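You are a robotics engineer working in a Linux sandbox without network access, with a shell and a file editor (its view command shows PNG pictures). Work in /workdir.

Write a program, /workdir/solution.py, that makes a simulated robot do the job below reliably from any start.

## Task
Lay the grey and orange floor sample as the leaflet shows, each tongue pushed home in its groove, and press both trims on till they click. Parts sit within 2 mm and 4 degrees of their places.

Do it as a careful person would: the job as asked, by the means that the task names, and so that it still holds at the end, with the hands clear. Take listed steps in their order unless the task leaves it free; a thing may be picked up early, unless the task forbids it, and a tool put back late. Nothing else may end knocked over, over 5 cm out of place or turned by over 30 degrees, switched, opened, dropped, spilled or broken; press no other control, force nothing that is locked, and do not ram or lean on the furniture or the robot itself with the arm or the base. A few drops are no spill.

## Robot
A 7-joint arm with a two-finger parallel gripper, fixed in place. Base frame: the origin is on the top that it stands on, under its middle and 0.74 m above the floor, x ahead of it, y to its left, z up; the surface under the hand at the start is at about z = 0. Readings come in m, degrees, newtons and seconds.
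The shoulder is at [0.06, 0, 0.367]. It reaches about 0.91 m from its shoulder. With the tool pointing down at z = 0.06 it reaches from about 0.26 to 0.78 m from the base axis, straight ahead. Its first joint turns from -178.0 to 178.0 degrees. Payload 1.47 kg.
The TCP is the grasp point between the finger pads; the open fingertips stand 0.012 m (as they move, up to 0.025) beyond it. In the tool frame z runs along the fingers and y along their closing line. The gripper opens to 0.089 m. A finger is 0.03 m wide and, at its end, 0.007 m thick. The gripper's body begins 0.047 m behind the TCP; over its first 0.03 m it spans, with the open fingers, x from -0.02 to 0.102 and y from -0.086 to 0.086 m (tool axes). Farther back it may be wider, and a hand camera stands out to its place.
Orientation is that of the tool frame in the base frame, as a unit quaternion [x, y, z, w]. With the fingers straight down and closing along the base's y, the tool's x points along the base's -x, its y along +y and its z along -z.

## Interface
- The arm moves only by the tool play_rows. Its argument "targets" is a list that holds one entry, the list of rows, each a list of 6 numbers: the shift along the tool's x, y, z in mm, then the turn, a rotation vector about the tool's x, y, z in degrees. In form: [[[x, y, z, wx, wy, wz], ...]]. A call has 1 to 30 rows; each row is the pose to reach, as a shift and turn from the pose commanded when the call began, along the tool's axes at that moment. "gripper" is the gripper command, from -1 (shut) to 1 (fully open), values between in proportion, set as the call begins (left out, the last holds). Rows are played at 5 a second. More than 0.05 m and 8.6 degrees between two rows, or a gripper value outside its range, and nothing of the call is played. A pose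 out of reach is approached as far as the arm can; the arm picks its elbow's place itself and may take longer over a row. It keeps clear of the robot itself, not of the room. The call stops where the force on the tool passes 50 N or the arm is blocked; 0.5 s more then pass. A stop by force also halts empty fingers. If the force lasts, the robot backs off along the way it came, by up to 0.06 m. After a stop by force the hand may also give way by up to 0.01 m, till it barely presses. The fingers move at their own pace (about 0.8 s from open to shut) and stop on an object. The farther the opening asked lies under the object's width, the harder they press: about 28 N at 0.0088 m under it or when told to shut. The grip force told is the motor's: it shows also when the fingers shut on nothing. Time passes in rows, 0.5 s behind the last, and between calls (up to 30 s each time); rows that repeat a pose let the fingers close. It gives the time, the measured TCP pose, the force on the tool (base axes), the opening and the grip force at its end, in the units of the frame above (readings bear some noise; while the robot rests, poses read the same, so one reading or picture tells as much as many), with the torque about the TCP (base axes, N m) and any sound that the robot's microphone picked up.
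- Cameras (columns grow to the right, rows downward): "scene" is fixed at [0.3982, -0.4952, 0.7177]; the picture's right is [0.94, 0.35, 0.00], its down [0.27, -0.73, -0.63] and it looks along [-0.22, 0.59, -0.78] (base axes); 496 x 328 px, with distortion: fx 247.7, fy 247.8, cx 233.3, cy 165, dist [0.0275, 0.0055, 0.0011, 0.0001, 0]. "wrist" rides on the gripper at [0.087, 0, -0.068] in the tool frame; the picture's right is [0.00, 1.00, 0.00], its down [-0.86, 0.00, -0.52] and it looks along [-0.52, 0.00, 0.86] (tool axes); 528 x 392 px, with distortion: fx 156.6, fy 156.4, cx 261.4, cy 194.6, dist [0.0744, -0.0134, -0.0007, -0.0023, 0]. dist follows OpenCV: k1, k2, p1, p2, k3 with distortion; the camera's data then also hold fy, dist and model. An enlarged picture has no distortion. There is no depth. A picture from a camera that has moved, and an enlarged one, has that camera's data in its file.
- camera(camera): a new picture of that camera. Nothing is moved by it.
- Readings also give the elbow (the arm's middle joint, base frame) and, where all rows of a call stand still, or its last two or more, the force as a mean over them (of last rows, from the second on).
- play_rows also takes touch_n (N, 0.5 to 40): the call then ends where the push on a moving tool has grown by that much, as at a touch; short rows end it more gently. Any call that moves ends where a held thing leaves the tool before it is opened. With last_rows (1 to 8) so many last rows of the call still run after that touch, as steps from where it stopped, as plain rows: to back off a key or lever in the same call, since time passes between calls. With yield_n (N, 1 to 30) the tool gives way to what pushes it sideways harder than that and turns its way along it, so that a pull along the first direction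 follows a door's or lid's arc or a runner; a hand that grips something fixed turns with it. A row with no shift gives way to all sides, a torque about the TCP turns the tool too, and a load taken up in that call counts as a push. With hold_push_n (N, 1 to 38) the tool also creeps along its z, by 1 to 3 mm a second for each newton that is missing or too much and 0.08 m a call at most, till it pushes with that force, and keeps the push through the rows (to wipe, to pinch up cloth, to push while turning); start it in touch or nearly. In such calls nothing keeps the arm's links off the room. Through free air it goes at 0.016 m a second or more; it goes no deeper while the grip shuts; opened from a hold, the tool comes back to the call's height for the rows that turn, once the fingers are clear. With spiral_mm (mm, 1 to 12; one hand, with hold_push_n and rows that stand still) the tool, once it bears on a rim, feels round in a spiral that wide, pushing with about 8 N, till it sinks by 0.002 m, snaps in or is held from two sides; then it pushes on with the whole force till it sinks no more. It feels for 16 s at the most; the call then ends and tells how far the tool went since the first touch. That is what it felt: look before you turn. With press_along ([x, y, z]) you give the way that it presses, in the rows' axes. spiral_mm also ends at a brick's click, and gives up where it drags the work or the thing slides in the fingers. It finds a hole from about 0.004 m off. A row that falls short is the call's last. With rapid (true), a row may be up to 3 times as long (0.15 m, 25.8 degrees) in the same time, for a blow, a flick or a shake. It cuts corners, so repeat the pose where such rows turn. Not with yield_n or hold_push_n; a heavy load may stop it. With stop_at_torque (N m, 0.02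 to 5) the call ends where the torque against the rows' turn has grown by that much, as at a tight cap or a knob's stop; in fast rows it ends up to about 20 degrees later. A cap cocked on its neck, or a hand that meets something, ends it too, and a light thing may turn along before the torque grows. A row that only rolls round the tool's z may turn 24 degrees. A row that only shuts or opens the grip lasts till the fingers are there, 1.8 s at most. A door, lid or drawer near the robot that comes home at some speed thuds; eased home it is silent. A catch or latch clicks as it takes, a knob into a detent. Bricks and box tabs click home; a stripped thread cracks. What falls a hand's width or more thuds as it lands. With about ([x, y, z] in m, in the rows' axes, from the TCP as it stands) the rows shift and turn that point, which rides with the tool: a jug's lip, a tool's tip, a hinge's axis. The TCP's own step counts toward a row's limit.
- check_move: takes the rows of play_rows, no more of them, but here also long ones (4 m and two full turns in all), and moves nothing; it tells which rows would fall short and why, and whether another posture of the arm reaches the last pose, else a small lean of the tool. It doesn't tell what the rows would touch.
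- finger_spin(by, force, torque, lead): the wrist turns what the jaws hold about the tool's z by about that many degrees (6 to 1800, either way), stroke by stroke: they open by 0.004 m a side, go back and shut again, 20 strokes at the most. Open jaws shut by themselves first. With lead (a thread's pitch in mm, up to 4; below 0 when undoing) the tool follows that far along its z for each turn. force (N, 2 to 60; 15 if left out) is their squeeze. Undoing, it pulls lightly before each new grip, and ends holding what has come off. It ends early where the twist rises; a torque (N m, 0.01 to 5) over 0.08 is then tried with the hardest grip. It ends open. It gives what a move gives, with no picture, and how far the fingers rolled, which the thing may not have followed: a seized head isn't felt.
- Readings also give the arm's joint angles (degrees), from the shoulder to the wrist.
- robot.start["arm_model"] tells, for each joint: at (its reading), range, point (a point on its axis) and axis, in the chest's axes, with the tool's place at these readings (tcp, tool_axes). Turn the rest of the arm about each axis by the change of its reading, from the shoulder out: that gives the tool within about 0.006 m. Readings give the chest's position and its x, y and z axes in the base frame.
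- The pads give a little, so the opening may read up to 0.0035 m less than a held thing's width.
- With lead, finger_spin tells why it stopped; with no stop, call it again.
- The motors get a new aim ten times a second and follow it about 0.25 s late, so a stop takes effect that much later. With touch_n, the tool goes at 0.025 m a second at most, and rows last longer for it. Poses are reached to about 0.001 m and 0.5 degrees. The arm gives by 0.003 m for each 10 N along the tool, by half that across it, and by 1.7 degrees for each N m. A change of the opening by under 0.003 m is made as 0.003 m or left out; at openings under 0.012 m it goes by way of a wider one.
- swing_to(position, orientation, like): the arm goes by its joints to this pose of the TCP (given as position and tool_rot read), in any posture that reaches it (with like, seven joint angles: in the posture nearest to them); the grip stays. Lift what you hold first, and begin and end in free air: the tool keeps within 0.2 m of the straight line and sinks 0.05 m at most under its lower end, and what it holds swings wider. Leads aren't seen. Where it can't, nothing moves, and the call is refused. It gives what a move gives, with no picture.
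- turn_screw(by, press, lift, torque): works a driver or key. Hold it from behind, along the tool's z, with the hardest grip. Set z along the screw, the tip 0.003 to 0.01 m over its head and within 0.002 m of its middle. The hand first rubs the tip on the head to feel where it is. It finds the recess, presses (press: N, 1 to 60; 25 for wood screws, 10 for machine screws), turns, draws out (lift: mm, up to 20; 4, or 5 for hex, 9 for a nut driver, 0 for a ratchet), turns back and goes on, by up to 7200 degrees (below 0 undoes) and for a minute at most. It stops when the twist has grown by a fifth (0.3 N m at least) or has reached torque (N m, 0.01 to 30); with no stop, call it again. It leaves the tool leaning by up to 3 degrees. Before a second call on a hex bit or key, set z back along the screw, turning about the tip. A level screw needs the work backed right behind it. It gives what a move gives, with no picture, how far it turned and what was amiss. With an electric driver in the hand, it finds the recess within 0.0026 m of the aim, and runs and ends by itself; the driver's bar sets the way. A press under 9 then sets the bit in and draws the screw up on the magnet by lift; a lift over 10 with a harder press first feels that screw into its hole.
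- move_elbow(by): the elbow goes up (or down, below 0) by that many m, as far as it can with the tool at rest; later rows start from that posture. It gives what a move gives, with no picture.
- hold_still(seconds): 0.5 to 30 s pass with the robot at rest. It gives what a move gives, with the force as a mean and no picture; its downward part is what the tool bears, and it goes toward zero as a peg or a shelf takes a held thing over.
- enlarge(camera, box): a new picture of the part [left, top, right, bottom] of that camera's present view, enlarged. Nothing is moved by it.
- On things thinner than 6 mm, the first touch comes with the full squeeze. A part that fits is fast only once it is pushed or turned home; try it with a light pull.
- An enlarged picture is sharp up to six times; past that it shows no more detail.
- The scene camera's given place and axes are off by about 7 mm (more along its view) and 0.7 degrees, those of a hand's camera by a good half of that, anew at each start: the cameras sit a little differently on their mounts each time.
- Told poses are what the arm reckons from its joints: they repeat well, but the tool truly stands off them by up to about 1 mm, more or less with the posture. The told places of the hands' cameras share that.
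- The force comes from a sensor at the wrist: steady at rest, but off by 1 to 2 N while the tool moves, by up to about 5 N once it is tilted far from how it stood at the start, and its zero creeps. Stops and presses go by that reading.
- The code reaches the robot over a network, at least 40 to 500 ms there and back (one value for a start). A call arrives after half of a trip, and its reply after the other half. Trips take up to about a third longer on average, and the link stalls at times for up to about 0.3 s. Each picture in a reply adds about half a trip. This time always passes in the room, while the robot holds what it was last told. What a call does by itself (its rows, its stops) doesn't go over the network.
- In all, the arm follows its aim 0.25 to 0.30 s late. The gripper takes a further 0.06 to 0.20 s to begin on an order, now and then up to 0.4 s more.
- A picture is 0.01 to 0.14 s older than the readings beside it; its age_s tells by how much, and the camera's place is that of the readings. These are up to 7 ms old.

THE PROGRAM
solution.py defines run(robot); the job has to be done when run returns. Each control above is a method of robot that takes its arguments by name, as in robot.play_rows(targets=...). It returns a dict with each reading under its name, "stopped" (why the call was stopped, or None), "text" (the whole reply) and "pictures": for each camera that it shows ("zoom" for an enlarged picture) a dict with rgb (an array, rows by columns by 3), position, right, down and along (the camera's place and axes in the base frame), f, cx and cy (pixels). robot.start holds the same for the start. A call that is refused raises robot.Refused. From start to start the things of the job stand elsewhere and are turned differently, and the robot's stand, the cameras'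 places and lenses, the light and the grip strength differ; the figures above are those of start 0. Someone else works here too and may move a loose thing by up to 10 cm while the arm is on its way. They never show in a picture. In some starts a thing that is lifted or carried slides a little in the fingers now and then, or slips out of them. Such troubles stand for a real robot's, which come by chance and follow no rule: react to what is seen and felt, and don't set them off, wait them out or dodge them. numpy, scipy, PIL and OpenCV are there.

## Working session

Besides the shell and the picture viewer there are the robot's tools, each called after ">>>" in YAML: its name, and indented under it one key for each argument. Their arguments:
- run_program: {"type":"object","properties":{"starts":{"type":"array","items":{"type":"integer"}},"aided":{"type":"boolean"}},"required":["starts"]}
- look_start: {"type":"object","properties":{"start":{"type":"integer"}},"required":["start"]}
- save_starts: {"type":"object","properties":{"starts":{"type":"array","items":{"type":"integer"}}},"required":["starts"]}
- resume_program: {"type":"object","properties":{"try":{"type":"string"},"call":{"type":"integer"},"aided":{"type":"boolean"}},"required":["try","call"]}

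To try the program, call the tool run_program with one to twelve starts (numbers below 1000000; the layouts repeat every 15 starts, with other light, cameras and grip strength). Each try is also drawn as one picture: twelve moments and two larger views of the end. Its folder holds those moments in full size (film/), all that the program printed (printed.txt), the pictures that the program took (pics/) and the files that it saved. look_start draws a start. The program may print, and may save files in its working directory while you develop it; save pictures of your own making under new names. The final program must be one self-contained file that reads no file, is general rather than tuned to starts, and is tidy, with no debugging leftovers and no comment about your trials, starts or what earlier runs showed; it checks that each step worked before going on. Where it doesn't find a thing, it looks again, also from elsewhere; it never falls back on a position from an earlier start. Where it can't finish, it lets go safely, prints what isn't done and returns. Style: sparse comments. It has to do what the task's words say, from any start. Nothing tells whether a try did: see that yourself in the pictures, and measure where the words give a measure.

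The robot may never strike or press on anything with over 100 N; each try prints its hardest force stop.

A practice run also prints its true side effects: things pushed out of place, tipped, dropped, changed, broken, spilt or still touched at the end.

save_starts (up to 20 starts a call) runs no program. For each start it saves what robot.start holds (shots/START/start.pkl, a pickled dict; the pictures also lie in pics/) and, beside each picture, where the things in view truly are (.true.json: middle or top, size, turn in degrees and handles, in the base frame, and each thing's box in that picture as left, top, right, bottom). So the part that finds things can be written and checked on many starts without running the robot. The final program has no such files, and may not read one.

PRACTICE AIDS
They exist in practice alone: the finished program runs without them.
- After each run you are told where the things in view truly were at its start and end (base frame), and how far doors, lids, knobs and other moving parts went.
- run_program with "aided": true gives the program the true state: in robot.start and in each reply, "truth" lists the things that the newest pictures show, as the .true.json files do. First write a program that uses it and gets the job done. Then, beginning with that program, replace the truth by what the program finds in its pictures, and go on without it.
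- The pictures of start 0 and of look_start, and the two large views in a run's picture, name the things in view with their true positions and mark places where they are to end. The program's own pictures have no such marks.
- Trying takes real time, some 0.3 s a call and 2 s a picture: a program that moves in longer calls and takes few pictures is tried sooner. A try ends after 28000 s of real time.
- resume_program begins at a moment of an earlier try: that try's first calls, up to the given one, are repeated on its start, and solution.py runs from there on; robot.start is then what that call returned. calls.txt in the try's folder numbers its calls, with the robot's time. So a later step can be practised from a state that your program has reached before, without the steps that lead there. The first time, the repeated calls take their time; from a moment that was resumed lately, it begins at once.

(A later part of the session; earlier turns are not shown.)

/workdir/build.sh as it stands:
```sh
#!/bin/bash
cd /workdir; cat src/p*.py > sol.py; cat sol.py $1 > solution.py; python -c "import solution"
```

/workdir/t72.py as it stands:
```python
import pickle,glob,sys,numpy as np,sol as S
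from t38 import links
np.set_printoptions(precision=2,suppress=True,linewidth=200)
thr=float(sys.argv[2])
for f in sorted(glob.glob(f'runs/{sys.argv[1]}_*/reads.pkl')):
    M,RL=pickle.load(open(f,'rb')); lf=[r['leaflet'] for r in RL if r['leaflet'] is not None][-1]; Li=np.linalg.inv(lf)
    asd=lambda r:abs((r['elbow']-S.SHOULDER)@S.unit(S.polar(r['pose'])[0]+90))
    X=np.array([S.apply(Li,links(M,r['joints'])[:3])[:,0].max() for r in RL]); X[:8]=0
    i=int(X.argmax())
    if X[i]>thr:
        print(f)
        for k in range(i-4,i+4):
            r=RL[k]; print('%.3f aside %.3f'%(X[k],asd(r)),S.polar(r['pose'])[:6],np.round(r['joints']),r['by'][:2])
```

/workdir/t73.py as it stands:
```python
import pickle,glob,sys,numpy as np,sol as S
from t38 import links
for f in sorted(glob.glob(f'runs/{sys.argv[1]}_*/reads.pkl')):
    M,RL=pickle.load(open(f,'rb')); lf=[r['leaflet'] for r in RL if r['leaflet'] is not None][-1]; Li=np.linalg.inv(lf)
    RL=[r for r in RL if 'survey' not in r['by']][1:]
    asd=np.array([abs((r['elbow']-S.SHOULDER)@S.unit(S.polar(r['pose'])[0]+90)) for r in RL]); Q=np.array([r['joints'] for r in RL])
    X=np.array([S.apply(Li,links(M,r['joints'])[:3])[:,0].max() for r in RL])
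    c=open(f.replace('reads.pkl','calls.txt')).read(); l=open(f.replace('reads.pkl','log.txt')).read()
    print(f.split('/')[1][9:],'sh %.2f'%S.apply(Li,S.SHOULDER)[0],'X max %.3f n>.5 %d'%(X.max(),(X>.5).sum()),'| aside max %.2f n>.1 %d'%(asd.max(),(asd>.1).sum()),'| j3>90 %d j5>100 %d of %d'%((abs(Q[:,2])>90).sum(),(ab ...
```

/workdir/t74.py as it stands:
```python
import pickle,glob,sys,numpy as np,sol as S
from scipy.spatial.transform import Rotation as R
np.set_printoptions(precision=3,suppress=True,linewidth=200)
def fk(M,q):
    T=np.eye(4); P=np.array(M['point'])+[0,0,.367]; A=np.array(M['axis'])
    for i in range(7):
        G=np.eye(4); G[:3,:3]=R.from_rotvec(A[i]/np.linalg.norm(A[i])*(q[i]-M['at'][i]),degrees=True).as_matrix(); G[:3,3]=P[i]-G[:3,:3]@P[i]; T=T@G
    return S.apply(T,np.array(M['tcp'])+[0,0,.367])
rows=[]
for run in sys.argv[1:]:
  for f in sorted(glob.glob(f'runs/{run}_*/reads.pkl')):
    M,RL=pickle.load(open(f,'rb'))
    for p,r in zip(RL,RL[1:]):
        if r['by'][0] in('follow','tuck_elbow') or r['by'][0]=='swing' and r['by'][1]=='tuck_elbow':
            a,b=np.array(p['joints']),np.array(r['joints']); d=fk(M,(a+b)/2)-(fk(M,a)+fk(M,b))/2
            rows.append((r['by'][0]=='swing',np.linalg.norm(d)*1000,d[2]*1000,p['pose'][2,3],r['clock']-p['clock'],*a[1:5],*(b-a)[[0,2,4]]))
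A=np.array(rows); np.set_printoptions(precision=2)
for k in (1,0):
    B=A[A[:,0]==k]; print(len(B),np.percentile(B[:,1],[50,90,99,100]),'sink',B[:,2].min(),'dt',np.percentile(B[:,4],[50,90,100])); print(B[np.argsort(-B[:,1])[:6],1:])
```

>>> run_program:
  starts: [226,1,16,221]

```text
start 226: the program ran to its end; ended at 857 s after 934 calls; force stops 0; side effects: none; picture: runs/059_start226/film.png
truly, at the start (base frame, m): sample board middle [0.276, 0.337, 0.017], turned -80.0 degrees; orange floor block middle [0.189, 0.102, 0.011], turned -90.0 degrees; orange floor block middle [0.185, 0.002, 0.011], turned 0.0 degrees; grey floor block middle [0.189, 0.682, 0.011], turned -90.0 degrees; grey floor block middle [0.189, 0.582, 0.011], turned -90.0 degrees; orange floor block middle [0.282, 0.098, 0.011], turned 180.0 degrees; orange floor block middle [0.35, 0.004, 0.011], turned -149.0 degrees; grey floor block middle [0.286, 0.708, 0.011], turned -32.0 degrees; grey floor block middle [0.282, 0.582, 0.011], turned -90.0 degrees; orange floor block middle [0.375, 0.098, 0.011], turned 180.0 degrees; long edge trim middle [0.35, 0.63, 0.011], turned -90.0 degrees; short edge trim middle [0.402, 0.63, 0.011], turned 0.0 degrees; teal t-shirt middle [0.569, -0.089, 0.035], its own corners (two of the hem, then the upper outer ends) [[0.593, -0.149, 0.001], [0.546, -0.098, 0.001], [0.58, 0.017, 0.001], [0.608, -0.064, 0.001]], the middle of its top edge [0.59, -0.073, 0.077], 17% lying open; block tray middle [0.28, 0.05, 0.006], turned -90.0 degrees; floor sample leaflet middle [0.555, 0.356, 0.133], turned -91.0 degrees
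truly, at the end (base frame, m): sample board middle [0.276, 0.337, 0.017], turned -80.0 degrees; orange floor block middle [0.189, 0.102, 0.011], turned -90.0 degrees; orange floor block middle [0.185, 0.002, 0.011], turned 0.0 degrees; grey floor block middle [0.189, 0.682, 0.011], turned -90.0 degrees; grey floor block middle [0.189, 0.582, 0.011], turned -90.0 degrees; orange floor block middle [0.282, 0.098, 0.011], turned 180.0 degrees; orange floor block middle [0.35, 0.004, 0.011], turned -149.0 degrees; grey floor block middle [0.286, 0.708, 0.011], turned -32.0 degrees; grey floor block middle [0.282, 0.582, 0.011], turned -90.0 degrees; orange floor block middle [0.375, 0.098, 0.011], turned 180.0 degrees; long edge trim middle [0.35, 0.63, 0.011], turned -90.0 degrees; short edge trim middle [0.402, 0.63, 0.011], turned 0.0 degrees; block tray middle [0.28, 0.05, 0.006], turned -90.0 degrees; teal t-shirt middle [0.569, -0.089, 0.035], its own corners (two of the hem, then the upper outer ends) [[0.593, -0.149, 0.001], [0.546, -0.098, 0.001], [0.58, 0.017, 0.001], [0.608, -0.064, 0.001]], the middle of its top edge [0.59, -0.073, 0.077], 17% lying open; floor sample leaflet middle [0.555, 0.356, 0.133], turned -91.0 degrees
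truly, parts that move: polisher switch turns from -24 (shut) to 24 (open) degrees: -24 at the start, -24 to -24 on the way, -24 at the end
Stopped: motion test only. Not done: orange block, orange block, grey block, grey block, orange block, orange block, grey block, grey block, orange block, short trim, long trim.
cpu 26

start 1: the program ran to its end; ended at 860 s after 967 calls; force stops 0; side effects: none; picture: runs/059_start1/film.png
truly, at the start (base frame, m): sample board middle [0.276, 0.337, 0.017], turned -80.0 degrees; orange floor block middle [0.189, 0.102, 0.011], turned -90.0 degrees; orange floor block middle [0.185, 0.002, 0.011], turned 0.0 degrees; grey floor block middle [0.189, 0.682, 0.011], turned -90.0 degrees; grey floor block middle [0.189, 0.582, 0.011], turned -90.0 degrees; orange floor block middle [0.282, 0.098, 0.011], turned 180.0 degrees; orange floor block middle [0.35, 0.004, 0.011], turned -149.0 degrees; grey floor block middle [0.286, 0.708, 0.011], turned -32.0 degrees; grey floor block middle [0.282, 0.582, 0.011], turned -90.0 degrees; orange floor block middle [0.375, 0.098, 0.011], turned 180.0 degrees; long edge trim middle [0.35, 0.63, 0.011], turned -90.0 degrees; short edge trim middle [0.402, 0.63, 0.011], turned 0.0 degrees
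truly, at the end (base frame, m): sample board middle [0.276, 0.337, 0.017], turned -80.0 degrees; orange floor block middle [0.189, 0.102, 0.011], turned -90.0 degrees; orange floor block middle [0.185, 0.002, 0.011], turned 0.0 degrees; grey floor block middle [0.189, 0.682, 0.011], turned -90.0 degrees; grey floor block middle [0.189, 0.582, 0.011], turned -90.0 degrees; orange floor block middle [0.282, 0.098, 0.011], turned 180.0 degrees; orange floor block middle [0.35, 0.004, 0.011], turned -149.0 degrees; grey floor block middle [0.286, 0.708, 0.011], turned -32.0 degrees; grey floor block middle [0.282, 0.582, 0.011], turned -90.0 degrees; orange floor block middle [0.375, 0.098, 0.011], turned 180.0 degrees; long edge trim middle [0.35, 0.63, 0.011], turned -90.0 degrees; short edge trim middle [0.402, 0.63, 0.011], turned 0.0 degrees; block tray middle [0.28, 0.05, 0.006], turned -90.0 degrees; teal t-shirt middle [0.569, -0.089, 0.035], its own corners (two of the hem, then the upper outer ends) [[0.593, -0.149, 0.001], [0.546, -0.098, 0.001], [0.58, 0.017, 0.001], [0.608, -0.064, 0.001]], the middle of its top edge [0.59, -0.073, 0.077], 17% lying open
Stopped: motion test only. Not done: orange block, orange block, grey block, grey block, orange block, orange block, grey block, grey block, orange block, short trim, long trim.
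cpu 26

start 16: the program ran to its end; ended at 857 s after 957 calls; force stops 0; side effects: none; picture: runs/059_start16/film.png
truly, at the start (base frame, m): sample board middle [0.276, 0.337, 0.017], turned -80.0 degrees; orange floor block middle [0.189, 0.102, 0.011], turned -90.0 degrees; orange floor block middle [0.185, 0.002, 0.011], turned 0.0 degrees; grey floor block middle [0.189, 0.682, 0.011], turned -90.0 degrees; grey floor block middle [0.189, 0.582, 0.011], turned -90.0 degrees; orange floor block middle [0.282, 0.098, 0.011], turned 180.0 degrees; orange floor block middle [0.35, 0.004, 0.011], turned -149.0 degrees; grey floor block middle [0.286, 0.708, 0.011], turned -32.0 degrees; grey floor block middle [0.282, 0.582, 0.011], turned -90.0 degrees; orange floor block middle [0.375, 0.098, 0.011], turned 180.0 degrees; long edge trim middle [0.35, 0.63, 0.011], turned -90.0 degrees; short edge trim middle [0.402, 0.63, 0.011], turned 0.0 degrees; trim tray middle [0.28, 0.63, 0.006], turned -90.0 degrees
truly, at the end (base frame, m): sample board middle [0.276, 0.337, 0.017], turned -80.0 degrees; orange floor block middle [0.189, 0.102, 0.011], turned -90.0 degrees; orange floor block middle [0.185, 0.002, 0.011], turned 0.0 degrees; grey floor block middle [0.189, 0.682, 0.011], turned -90.0 degrees; grey floor block middle [0.189, 0.582, 0.011], turned -90.0 degrees; orange floor block middle [0.282, 0.098, 0.011], turned 180.0 degrees; orange floor block middle [0.35, 0.004, 0.011], turned -149.0 degrees; grey floor block middle [0.286, 0.708, 0.011], turned -32.0 degrees; grey floor block middle [0.282, 0.582, 0.011], turned -90.0 degrees; orange floor block middle [0.375, 0.098, 0.011], turned 180.0 degrees; long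 edge trim middle [0.35, 0.63, 0.011], turned -90.0 degrees; short edge trim middle [0.402, 0.63, 0.011], turned 0.0 degrees; block tray middle [0.28, 0.05, 0.006], turned -90.0 degrees; teal t-shirt middle [0.569, -0.089, 0.035], its own corners (two of the hem, then the upper outer ends) [[0.593, -0.149, 0.001], [0.546, -0.098, 0.001], [0.58, 0.017, 0.001], [0.608, -0.064, 0.001]], the middle of its top edge [0.59, -0.073, 0.077], 17% lying open; floor sample leaflet middle [0.555, 0.356, 0.133], turned -91.0 degrees
Stopped: motion test only. Not done: orange block, orange block, grey block, grey block, orange block, orange block, grey block, grey block, orange block, short trim, long trim.
cpu 26

start 221: the program ran to its end; ended at 874 s after 770 calls; force stops 0; side effects: none; picture: runs/059_start221/film.png
truly, at the start (base frame, m): sample board middle [0.383, -0.349, 0.017], turned -173.0 degrees; orange floor block middle [0.152, -0.239, 0.011], turned 180.0 degrees; orange floor block middle [0.061, -0.426, 0.011], turned -132.0 degrees; grey floor block middle [0.732, -0.239, 0.011], turned 180.0 degrees; grey floor block middle [0.632, -0.239, 0.011], turned 180.0 degrees; orange floor block middle [0.148, -0.332, 0.011], turned 90.0 degrees; orange floor block middle [0.052, -0.332, 0.011], turned 180.0 degrees; grey floor block middle [0.732, -0.328, 0.011], turned -90.0 degrees; grey floor block middle [0.632, -0.332, 0.011], turned 180.0 degrees; orange floor block middle [0.148, -0.425, 0.011], turned 90.0 degrees; long edge trim middle [0.68, -0.4, 0.011], turned 180.0 degrees; short edge trim middle [0.68, -0.452, 0.011], turned -90.0 degrees; block tray middle [0.1, -0.33, 0.006], turned 180.0 degrees; floor sample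 leaflet middle [0.356, -0.6, 0.133], turned 179.0 degrees
truly, at the end (base frame, m): sample board middle [0.383, -0.349, 0.017], turned -173.0 degrees; orange floor block middle [0.152, -0.239, 0.011], turned 180.0 degrees; orange floor block middle [0.061, -0.426, 0.011], turned -132.0 degrees; grey floor block middle [0.732, -0.239, 0.011], turned 180.0 degrees; grey floor block middle [0.632, -0.239, 0.011], turned 180.0 degrees; orange floor block middle [0.148, -0.332, 0.011], turned 90.0 degrees; orange floor block middle [0.052, -0.332, 0.011], turned 180.0 degrees; grey floor block middle [0.732, -0.328, 0.011], turned -90.0 degrees; grey floor block middle [0.632, -0.332, 0.011], turned 180.0 degrees; orange floor block middle [0.148, -0.425, 0.011], turned 90.0 degrees; long edge trim middle [0.68, -0.4, 0.011], turned 180.0 degrees; short edge trim middle [0.68, -0.452, 0.011], turned -90.0 degrees; block tray middle [0.1, -0.33, 0.006], turned 180.0 degrees; teal t-shirt middle [-0.039, -0.619, 0.035], its own corners (two of the hem, then the upper outer ends) [[-0.099, -0.643, 0.001], [-0.048, -0.596, 0.001], [0.067, -0.63, 0.001], [-0.015, -0.658, 0.001]], the middle of its top edge [-0.023, -0.64, 0.077], 17% lying open
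Stopped: motion test only. Not done: orange block, orange block, grey block, grey block, orange block, orange block, grey block, grey block, orange block, short trim, long trim.
cpu 23
```

```bash
cd /workdir && python t73.py 059; grep "!!\|STOP" runs/059_*/log.txt | grep -v "motion test" | cut -c10-150 | sed 's/log.txt//' | sort | uniq -c | sort -rn | head -12;  python t72.py 059 0.51 | cut -c1-150; python t74.py 059 | cut -c1-120
```

```text
1 sh 0.37 X max 0.497 n>.5 0 | aside max 0.06 n>.1 0 | j3>90 0 j5>100 0 of 764 | me 0 sw 36 unw 4 blocked 0 noway 1 short 0 stray 0 t 860
16 sh 0.36 X max 0.495 n>.5 0 | aside max 0.06 n>.1 0 | j3>90 0 j5>100 0 of 773 | me 0 sw 38 unw 3 blocked 0 noway 2 short 0 stray 0 t 856
221 sh 0.31 X max 0.417 n>.5 0 | aside max 0.07 n>.1 0 | j3>90 0 j5>100 0 of 586 | me 0 sw 26 unw 3 blocked 0 noway 2 short 0 stray 0 t 873
226 sh 0.36 X max 0.494 n>.5 0 | aside max 0.06 n>.1 0 | j3>90 0 j5>100 0 of 748 | me 0 sw 38 unw 3 blocked 0 noway 2 short 0 stray 0 t 857
      2 start226/:!! laying stress: no way to reach the spot
      2 start221/:!! laying stress: no way to reach the spot
      2 start16/:!! laying stress: no way to reach the spot
      1 start1/:!! laying stress: no way to reach the spot
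125 [ 2.19  4.77  7.26 10.55] sink -7.062935471647713 dt [1.4 1.5 7.8]
[[ 10.55  10.32   0.34   7.8  -36.9  -63.6  126.7  -33.9  -24.1   16.5   17.8 ]
 [  7.26  -7.06   0.31   1.6   22.9   29.1   93.8  -15.6   25.7  -30.9   13.3 ]
 [  7.23  -6.71   0.22   1.4   23.6   29.2  107.7  -14.4   26.7  -29.7   14.6 ]
 [  6.7   -5.96   0.18   1.3   37.5   24.7   92.9  -18.4   18.3  -22.8   17.2 ]
 [  6.17  -5.23   0.12   1.2   52.4   21.3   76.7  -20.5   13.4  -19.5   19.1 ]
 [  6.12  -5.14   0.12   1.2   53.7   21.1   75.1  -20.3   13.1  -19.3   19.  ]]Traceback (most recent call last):
  File "/workdir/t74.py", line 19, in <module>
    B=A[A[:,0]==k]; print(len(B),np.percentile(B[:,1],[50,90,99,100]),'sink',B[:,2].min(),'dt',np.percentile(B[:,4],[50,90,100])); print(B[np.argsort(-B[:,1])[:6],1:])
                                 ~~~~~~~~~~~~~^^^^^^^^^^^^^^^^^^^^^^^
    return _quantile_unchecked(
        a, q, axis, out, overwrite_input, method, keepdims, weights)
    return _ureduce(a,
                    func=_quantile_ureduce_func,
    ...<5 lines>...
                    overwrite_input=overwrite_input,
                    method=method)
    r = func(a, **kwargs)
    result = _quantile(arr,
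                       quantiles=q,
    ...<2 lines>...
                       out=out,
                       weights=wgt)
    slices_having_nans = np.isnan(arr[-1, ...])
                                  ~~~^^^^^^^^^
IndexError: index -1 is out of bounds for axis 0 with size 0
```

```bash
cd /workdir && for d in runs/059_* runs/056_*; do grep -v "nofollow\|unwind" $d/log.txt | grep -B1 "no way" | grep "^go" | sed "s|^|${d#runs/} |"; done; sed -n '/def find(self/,/def plans/p' src/p3_job.py | tail -55
```

```text
059_start1 go 4 [0.08 0.14 0.02] 100
059_start16 go 4 [0.08 0.13 0.02] 100
059_start16 go 4 [0.06 0.2  0.02] -40
059_start221 go 4 [ 0.07 -0.16  0.02] 40
059_start221 go 4 [-0.04 -0.15  0.02] None
059_start226 go 4 [0.08 0.13 0.02] 100
059_start226 go 4 [0.06 0.2  0.02] -40
056_start1 go 4 [0.08 0.14 0.02] 100
056_start223 go 4 [-0.01 -0.1   0.02] None
056_start226 go 4 [0.08 0.13 0.02] 100
056_start226 go 4 [0.06 0.2  0.02] -40
        spots += [middle + 0.3 * unit(bearing(self.arm.leaflet[:, 1]) + a) for a in (140, -140, 60, -60, 180)]
        misses = []
        for _ in range(30):
            known = [e for e in self.stock if e[1] == kind and sum(overlap(e, miss) for miss in misses) < 2]
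            if self.leads:
                self.scan(self.leads.pop(), kind)
            elif known:
                best = max(known, key=rank)
                self.stock = [entry for entry in self.stock if entry is not best]
                T = self.examine(kind, best[2])
                if T is not None:
                    return T
                if best[0] > 0.45 and not any(overlap(best, miss) for miss in misses):
                    self.leads.append(best[2][:3, 3])
                misses.append(best)
            elif spots:
                spot = spots.pop(0)
                if self.arm.distance(spot[None])[0] > 0.03 and norm((spot - SHOULDER)[:2]) < 0.8:
                    self.scan(spot, kind, (None, 60, -60)[self.failures % 3])
            else:
                break
        raise NotSeen("none is to be seen")

    # ------------------------------------------------------------ handling

    def crowding(self, kind, T, side):
        """Signs that a finger has no room on a side of the part: failed grips, or the board and what is on it."""
        spots = [T @ frame(yaw=side) @ frame(SIZES[kind][1] / 2 + 2 * FINGER, y) for y in (-0.015, 0.015)]
        failed = sum(gap(T, B)[0] < 0.02 and abs(B[:3, 1] @ spots[0][:3, 0]) > 0.7 for B in self.blocked)
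        return failed + 2 * (not all(map(self.is_free, spots)))

    def way_out(self, kind, T):
        """For a part that leaves the fingers no room, the stroke that draws it into the open; else None."""
        pairs = ((90, 270), (0, 180)) if kind in TONES else ((90, 270),)
        crowded = [[side for side in pair if self.crowding(kind, T, side) > 1] for pair in pairs]
        if not all(crowded):
            return None
        way = -sum(unit(bearing(T[:, 0]) + side) for sides in crowded for side in sides)
        if norm(way) > 0.5:
            return 0.018 * way
        lengthwise = unit(bearing(T[:, 0])) * SIZES[kind][0] / 2
        return lengthwise if lengthwise @ self.arm.leaflet[:3, 1] < 0 else -lengthwise

    def drag(self, T, stroke):
        """Draws the part at T along, with the shut fingers resting on it."""
        arm, local = self.arm, stroke @ self.board[:3, :3]
        self.leads.append(T[:3, 3])
        point = apply(inv(self.board), T[:3, 3]) + 0.003 * unit(bearing(local))
        start, _ = self.touch_pose(point, bearing((inv(self.board) @ T)[:, 0]), 0, local)
        if not arm.feel(frame(z=-0.004) @ start, creep=0.008):
            raise Trouble("the part is no longer where it was")
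        arm.play(arm.line(arm.pose, frame(*stroke) @ arm.pose, 0.005), hold_push_n=6)
        arm.rise(0.03)

    def plans(self, kind, T, place, view):
```

```bash
cd /workdir && ./build.sh && wc -l solution.py && awk 'length>120' solution.py && grep -n "open(\|pickle\|truth\|np.load\|imwrite" solution.py; python -m pyflakes solution.py 2>&1 | head
```

```text
1423 solution.py
python3.13: No module named pyflakes
```

```bash
cd /workdir && cat src/p0_head.py src/p1_arm.py
```

```text
"""Lays the floor blocks as the leaflet shows and clicks both trims on.

Poses are 4x4 matrices; lengths are in metres, angles in degrees. A part's origin is the
middle of its top face. The board's fence, and a block's tongues, lie on its -x and +y sides.
"""
from itertools import combinations, product

import cv2
import numpy as np
from numpy.linalg import inv, norm
from scipy.spatial.transform import Rotation

PATTERN = (("orange", "orange", "grey"), ("grey", "orange", "orange"), ("grey", "grey", "orange"))
SIDE, THICK, TONGUE, TRIM = 0.054, 0.014, 0.003, 0.024
SIZES = {"orange": (SIDE, SIDE), "grey": (SIDE, SIDE), "short": (0.186, TRIM), "long": (0.210, TRIM),
         "short on edge": (0.186, THICK), "long on edge": (0.210, THICK)}
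HOLES = {"short": 0.075, "long": 0.090}
TONES = {"orange": (0, 1.0, 0.2), "grey": (0, -1.5, -3.0)}
GRAIN = {"orange": 0.018, "grey": 0.03}
NAMES = {"orange": "orange block", "grey": "grey block", "short": "short trim", "long": "long trim"}
TRAY_Z, BOARD_Z, PIN_Z, FLOOR_Z, CARRY_Z = 0.004, 0.020, 0.031, 0.034, 0.048
RESTS = (TRAY_Z, BOARD_Z, FLOOR_Z)
SHOULDER = np.array([0.06, 0.0, 0.367])
SHEET_FOOT, SHEET_RISE = np.array([0.21, 0, 0]), np.array([0, 0.1525, 0.265])
UPPER_ARM, FOREARM, WRIST, FINGER = 0.298, 0.351, 0.247, 0.007
LOW, HIGH = 0.09, 0.34
GUARD, FOLDED, ASTRAY = 12, 148, 0.1


class Trouble(Exception):
    """A step did not work; it may be tried again."""


class NotSeen(Trouble):
    """The search for a part has found none."""


class GiveUp(Exception):
    """The job cannot be finished."""


# ---------------------------------------------------------------- geometry

def frame(x=0.0, y=0.0, z=0.0, yaw=0.0):
    c, s = np.cos(np.radians(yaw)), np.sin(np.radians(yaw))
    return np.array([[c, -s, 0, x], [s, c, 0, y], [0, 0, 1, z], [0, 0, 0, 1]])


def twist(v):
    """Pose (or poses) from a shift and a rotation vector."""
    v = np.asarray(v, float)
    T = np.zeros(v.shape[:-1] + (4, 4))
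    T[..., :3, :3] = Rotation.from_rotvec(v[..., 3:], degrees=True).as_matrix()
    T[..., :3, 3], T[..., 3, 3] = v[..., :3], 1
    return T


def untwist(T):
    return np.r_[T[:3, 3], Rotation.from_matrix(T[:3, :3]).as_rotvec(degrees=True)]


def apply(T, points):
    return np.asarray(points, float) @ T[:3, :3].T + T[:3, 3]


def wrap(angle, period=360):
    return (angle + period / 2) % period - period / 2


def bearing(v):
    return np.degrees(np.arctan2(v[1], v[0]))


def unit(angle):
    return frame(yaw=angle)[:3, 0]


def gap(A, B):
    """Distance and angle between two poses."""
    d = untwist(inv(A) @ B)
    return norm(d[:3]), norm(d[3:])


def corners(xs, ys, zs):
    return np.array(list(product(xs, ys, zs)), float)


def on_edge(kind):
    return kind.endswith("on edge")


def tallness(kind):
    return TRIM if on_edge(kind) else THICK


def outline(kind):
    a, b = np.array(SIZES[kind]) / 2
    return corners((-a, a), (-b, b), (0, -tallness(kind)))


def hand(point, heading, lean=0.0):
    """Tool pointing down, camera toward heading, fingers tipped toward heading by lean."""
    return frame(*point, heading) @ np.diag([1.0, -1, -1, 1]) @ twist([0, 0, 0, 0, lean, 0])


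def fingertip(opening):
    """How far the fingertips stand beyond the TCP."""
    return np.interp(opening, [0, 0.024, 0.040, 0.057, 0.066, 0.089],
                     [0.0242, 0.0249, 0.0240, 0.0214, 0.0196, 0.0120])


def stance(point, heading, lean, opening, depth):
    """Tool pose whose fingers reach depth below point, with the part of them below it centred on it."""
    T = hand(point, heading, lean)
    T[:3, 3] += np.clip(0.00042 * lean, -0.01, 0.01) * unit(heading) - fingertip(opening) * T[:3, 2]
    T[2, 3] += 0.015 * abs(np.sin(np.radians(lean))) - depth
    return T


def polar(T):
    """Azimuth and radius of the wrist, TCP height, roll against the azimuth, and tilt."""
    wrist = T[:3, 3] - WRIST * T[:3, 2] - SHOULDER
    heading = bearing(T[:3, 1]) + 90
    tilt = untwist(inv(hand((0, 0, 0), heading)) @ T)[3:]
    return np.r_[bearing(wrist), norm(wrist[:2]), T[2, 3], wrap(heading - bearing(wrist)), tilt]


def unpolar(c):
    T = hand((0, 0, c[2]), c[0] + c[3]) @ twist(np.r_[0, 0, 0, c[4:]])
    T[:2, 3] = (SHOULDER + c[1] * unit(c[0]) + WRIST * T[:3, 2])[:2]
    return T


# ---------------------------------------------------------------- arm

def box_distance(points, low, high):
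    d = np.maximum(np.subtract(low, points), points - np.asarray(high))
    return norm(np.maximum(d, 0), axis=-1) + np.minimum(d.max(axis=-1), 0)


def post_distance(points, x, y, radius, top):
    return np.maximum(np.hypot(points[:, 0] - x, points[:, 1] - y) - radius, points[:, 2] - top)


def hand_balls(opening):
    """Spheres (x, y, z, radius) that cover the hand and wrist; the first six are the fingers."""
    half = opening / 2
    balls = [(x, s * (half + 0.004), 0.012, 0.01) for x in (-0.007, 0.007) for s in (-1, 1)]
    for y, z, radius in ((half + 0.01, -0.014, 0.017), (0.55 * half + 0.04, -0.05, 0.024),
                         (0.022, -0.08, 0.034), (0.02, -0.125, 0.038)):
        balls += [(0, -y, z, radius), (0, y, z, radius)]
    return balls + [(0.087, 0, -0.072, 0.024), (0.055, 0, -0.1, 0.015), (-0.045, 0, -0.095, 0.028),
                    (0, 0, -0.17, 0.048), (0, 0, -0.22, 0.052), (0, 0, -0.27, 0.06)]


def elbow_ahead(ahead, up):
    """How far the elbow stands ahead of the shoulder when the forearm's end is there."""
    span = np.hypot(ahead, up)
    bend = np.arccos(np.clip((UPPER_ARM ** 2 + span ** 2 - FOREARM ** 2) / (2 * UPPER_ARM * span), -1, 1))
    return UPPER_ARM * np.cos(np.arctan2(up, ahead) + bend)


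def thinned(poses, count):
    return [poses[i] for i in np.unique(np.linspace(0, len(poses) - 1, count).round().astype(int))]


def cheapest(options, count):
    return sorted((o for o in options if np.isfinite(o[0])), key=lambda o: o[0])[:count]


class Arm:
    """Moves the tool along paths that keep clear of the stand and the leaflet."""

    def __init__(self, robot):
        self.robot = robot
        self.leaflet = None
        self.load = None
        self.clicked = False
        self.read(robot.start)

    def read(self, reply):
        self.reply = reply
        self.pose = frame(*reply["position"])
        self.pose[:3, :3] = Rotation.from_quat(reply["tool_rot"]).as_matrix()
        self.opening, self.joints = reply["opening"], reply["joint angles"]
        self.clicked |= any(word in str(reply.get("heard")) for word in ("snap", "click"))
        return reply

    def rows(self, poses):
        return [[(untwist(inv(self.pose) @ T) * [1000, 1000, 1000, 1, 1, 1]).tolist() for T in poses]]

    def play(self, poses, opening=None, **options):
        """Plays the poses; returns why it stopped, or None."""
        if opening is not None:
            options["gripper"] = float(np.clip(opening / 0.0889 * 2 - 1, -1, 1))
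        for i in range(0, len(poses), 20):
            stopped = self.read(self.robot.play_rows(targets=self.rows(poses[i:i + 20]), **options))["stopped"]
            if stopped:
                return stopped
        return None

    def grip(self, opening):
        self.play([self.pose], opening)

    @staticmethod
    def line(start, goal, step):
        d = untwist(inv(start) @ goal)
        n = int(max(1, np.ceil(norm(d[:3]) / step), np.ceil(norm(d[3:]) / 7.5)))
        return [start @ twist(d * (i + 1) / n) for i in range(n)]

    def settle(self, goal, stopped):
        if not stopped and 0.0006 < gap(self.pose, goal)[0] < 0.015:
            stopped = self.play(self.line(self.pose, goal, 0.01))
        distance, angle = gap(self.pose, goal)
        if stopped or distance > 0.003 or angle > 2:
            raise Trouble(stopped or "the arm fell short of its goal")

    def slide(self, goal, step, **options):
        self.settle(goal, self.play(self.line(self.pose, goal, step), **options))

    def rise(self, height, step=0.015):
        self.slide(frame(z=height) @ self.pose, step)

    def feel(self, goal, force=4.0, step=0.002, creep=0.004):
        """Goes straight toward goal, slowest at the end; tells whether it touched something."""
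        d = untwist(inv(self.pose) @ goal)
        near = self.pose @ twist(d * max(0, 1 - creep / max(norm(d[:3]), 1e-6)))
        return bool(self.play(self.line(self.pose, near, step) + self.line(near, goal, 0.001), touch_n=force))

    def press(self, goal, *args, **options):
        """Feels toward goal, again after each touch, till it gets no farther; returns what is left."""
        for _ in range(4):
            left = gap(self.pose, goal)[0]
            if not self.feel(goal, *args, **options) or gap(self.pose, goal)[0] > left - 0.0008:
                break
        return gap(self.pose, goal)[0]

    def distance(self, points):
        """From each point to the stand, the arm's base or the leaflet."""
        distance = np.min([box_distance(points, (-0.14, -0.135, 0.07), (0.14, 0.21, 0.1)),
                           post_distance(points, 0, 0, 0.12, 0.1), post_distance(points, 0.06, 0, 0.065, 0.45),
                           post_distance(points, -0.11, 0.17, 0.05, 2)], axis=0)
        if self.leaflet is not None:
            local = apply(inv(self.leaflet), points)
            distance = np.minimum(distance, np.maximum(box_distance(local, (-0.21, 0, -1), (0.21, 0.2, 0.27)),
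                                                       local @ [0, -0.866, 0.5]))
        return distance

    def spare(self, T, opening, load):
        """Room to spare at a tool pose: outer reach, inner reach, roll, obstacles, table, behind the elbow."""
        c = polar(T)
        inward = -unit(c[0]) + T[:3, 2] * (unit(c[0]) @ T[:3, 2])
        joint = T[:3, 3] - WRIST * T[:3, 2] + 0.076 * inward / norm(inward)
        balls = np.array(hand_balls(opening))
        points, radii = apply(T, balls[:, :3]), balls[:, 3]
        table = (points[6:, 2] - radii[6:]).min() - FLOOR_Z
        points, radii = np.vstack([points, joint]), np.r_[radii, 0.06]
        if load is not None:
            kind, held = load
            rim = outline(kind)[::2] - [0, 0, THICK / 2]
            rim = np.concatenate([np.linspace(rim[i], rim[i + 2], 9) for i in (0, 1)])
            points, radii = np.vstack([points, apply(T @ held, rim)]), np.r_[radii, [THICK / 2] * len(rim)]
        return np.array([0.645 - norm(joint - SHOULDER), c[1] - 0.195, (172 - abs(c[3])) / 1000,
                         (self.distance(points) - radii).min(), 3 * table,
                         0.115 + elbow_ahead((joint - SHOULDER) @ unit(c[0]), joint[2] - SHOULDER[2])])

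    def strain(self, T, opening, load=None):
        """0 for an easy pose, growing as the room to spare shrinks, and infinite without any."""
        spare = self.spare(T, opening, load)
        if spare.min() < 0:
            return np.inf
        cost = (np.maximum(0, 1 - spare / [0.03, 0.04, 0.04, 0.04, 0.03, 0.05]) ** 2).sum()
        radius, roll = polar(T)[[1, 3]]
        cost += max(0, abs(roll) - 70) / 100 * (0.3 + max(0, 0.42 - radius) / 0.15)
        if self.leaflet is not None:
            camera = apply(inv(self.leaflet) @ T, (0.087, 0, -0.072))
            cost += 0.5 * (camera[1] > -0.025 and camera[2] < 0.14)
        return cost

    def here(self):
        c = polar(self.pose)
        roll = -self.joints[6] - wrap(self.joints[4], 180)
        c[3] = roll + wrap(c[3] - roll)
        return c

    def turn_cost(self, T):
        return abs(polar(T)[3] - self.here()[3]) / 900

    def routes(self, a, b, floor, opening, load):
        """Clear paths between two polar poses that cross over at TCP height floor or higher."""
        need = np.minimum(0.012, np.minimum(*(self.spare(unpolar(c), opening, load) for c in (a, b))) - 0.002)
        need[2] = -1
        for height, radius in product((floor, floor + 0.07, max(floor, HIGH)), (None, 0.32, 0.42, 0.25, 0.52)):
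            way = np.array([a, a, a, b, b, b])
            way[1:5, 2] = np.maximum(way[1:5, 2], height)
            if radius:
                way[2:4, 1] = radius
            if load is None and abs(b[3] - a[3]) > 60:
                # Leaning through a long roll would bring the hand in line with the forearm and throw the elbow.
                way[2:4, 4:] = 0
            poses = []
            for c, d in zip(way, np.diff(way, axis=0)):
                tilt = norm(d[4:])
                length = norm([np.radians(d[0]) * (c[1] + max(0, d[1])), d[1], d[2]])
                turn = abs(d[0] + d[3]) + tilt
                length += WRIST * np.radians(tilt + turn * np.radians(norm(c[4:]) + tilt))
                n = int(np.ceil(max(length / 0.03, turn / 7.5) - 1e-6))
                poses += [unpolar(c + d * (i + 1) / n) for i in range(n)]
            if all((self.spare(T, opening, load) >= need).all() for T in poses):
                yield poses or [unpolar(b)]

    def can_follow(self, poses):
        try:
            return not self.robot.check_move(targets=self.rows(poses)).get("would fall short")
        except self.robot.Refused:
            return False

    def travel(self, goal, floor, opening=None, then=(), checked=True):
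        """Goes to goal if the arm can follow a clear path there and on through the poses then."""
        width = self.opening if opening is None else max(opening, self.opening)
        for _, poses in zip(range(3), self.routes(self.here(), polar(goal), floor, width, self.load)):
            if not checked or self.can_follow(thinned(poses, 30 - len(then)) + list(then)):
                self.follow(poses, opening, not (checked and self.load))
                return True
        return False

    def follow(self, poses, opening, stepwise):
        """Plays a path; where it comes down among the things, it goes slowly and stops at a touch."""
        count = max((i for i, T in enumerate([self.pose] + poses) if T[2, 3] > LOW - 0.001), default=len(poses))
        brisk, slow, aside = poses[:count], poses[count:], np.inf
        while brisk:
            if not self.load and self.pose[2, 3] > LOW - 0.001:
                self.tuck_elbow()
                before, aside = aside, self.elbow_aside()
                if aside > max(before + 0.005, ASTRAY):
                    raise Trouble("the elbow strays sideways")
            wayward = self.joints[3] > FOLDED or abs(self.joints[2]) > 60
            stride = (2 if wayward else 4) if stepwise else len(brisk)
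            part, brisk = brisk[:stride], brisk[stride:]
            self.settle(part[-1], self.play(part, opening))
        if slow:
            self.settle(slow[-1], self.play(slow, opening, touch_n=GUARD))

    def travel_to_best(self, options, floor, opening=None):
        """Options are (cost, goal, later poses, ...); goes to the cheapest that works and returns it."""
        options = cheapest(options, 10)
        for stage in ("as it is", "unwound", "step by step"):
            if stage == "unwound" and options and not self.load:
                self.unwind()
            for option in options:
                worth_trying = stage != "as it is" or option[0] < options[0][0] + 0.9
                if worth_trying and self.travel(option[1], floor, opening, option[2], stage != "step by step"):
                    return option
        raise Trouble("no way to reach the spot")

    def elbow_aside(self):
        return abs((self.reply["elbow"] - SHOULDER) @ unit(polar(self.pose)[0] + 90))

    def twisted(self):
        return abs(self.joints[2]) > 90 or abs(self.joints[4]) > 100

    def swing(self, T, like):
        """Goes to T by the joints, in the posture nearest to like; tells whether there was a way."""
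        turn, like = Rotation.from_matrix(T[:3, :3]).as_quat().tolist(), [float(angle) for angle in like]
        try:
            self.read(self.robot.swing_to(position=T[:3, 3].tolist(), orientation=turn, like=like))
        except self.robot.Refused:
            return False
        return True

    def tuck_elbow(self):
        """With the tool at rest, brings an elbow that has drifted sideways back in line, away from walls."""
        for _ in range(4):
            c, joints = self.here(), np.array(self.joints)
            if self.twisted() or self.elbow_aside() < 0.04 and abs(joints[2]) < 35:
                break
            change = ([c[0], 0, 0, 0, 0, 0, -c[3]] - joints) * [1, 0, 1, 0, 1, 0, 1]
            for most in (30, 60):
                if self.swing(self.pose, joints + change * min(1, most / abs(change).max())):
                    break
            if abs(self.joints - joints).max() < 5:
                break
        if self.elbow_aside() > 0.06:
            self.read(self.robot.move_elbow(by=0.3))

    def unwind(self):
        """Puts the arm into its plain posture, high over the work where the upper arm stands upright."""
        c = self.here()
        c[1:3] = 0.43, HIGH + 0.05
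        if self.leaflet is not None:
            work = bearing(apply(self.leaflet, (0, -0.2, 0)) - SHOULDER)
            c[0] = np.clip(c[0], work - 50, work + 50)
        try:
            self.travel(unpolar(c), 0.1, checked=False)
        except Trouble:
            if self.reply["stopped"]:
                raise
        plain = unpolar(np.r_[c[0], 0.475, c[2], 0, 0, 0, 0])
        if self.pose[2, 3] < HIGH - 0.04 or not self.swing(plain, (c[0], 0, 0, 108, 0, 72, 0)):
            raise Trouble("the arm cannot unwind")
```

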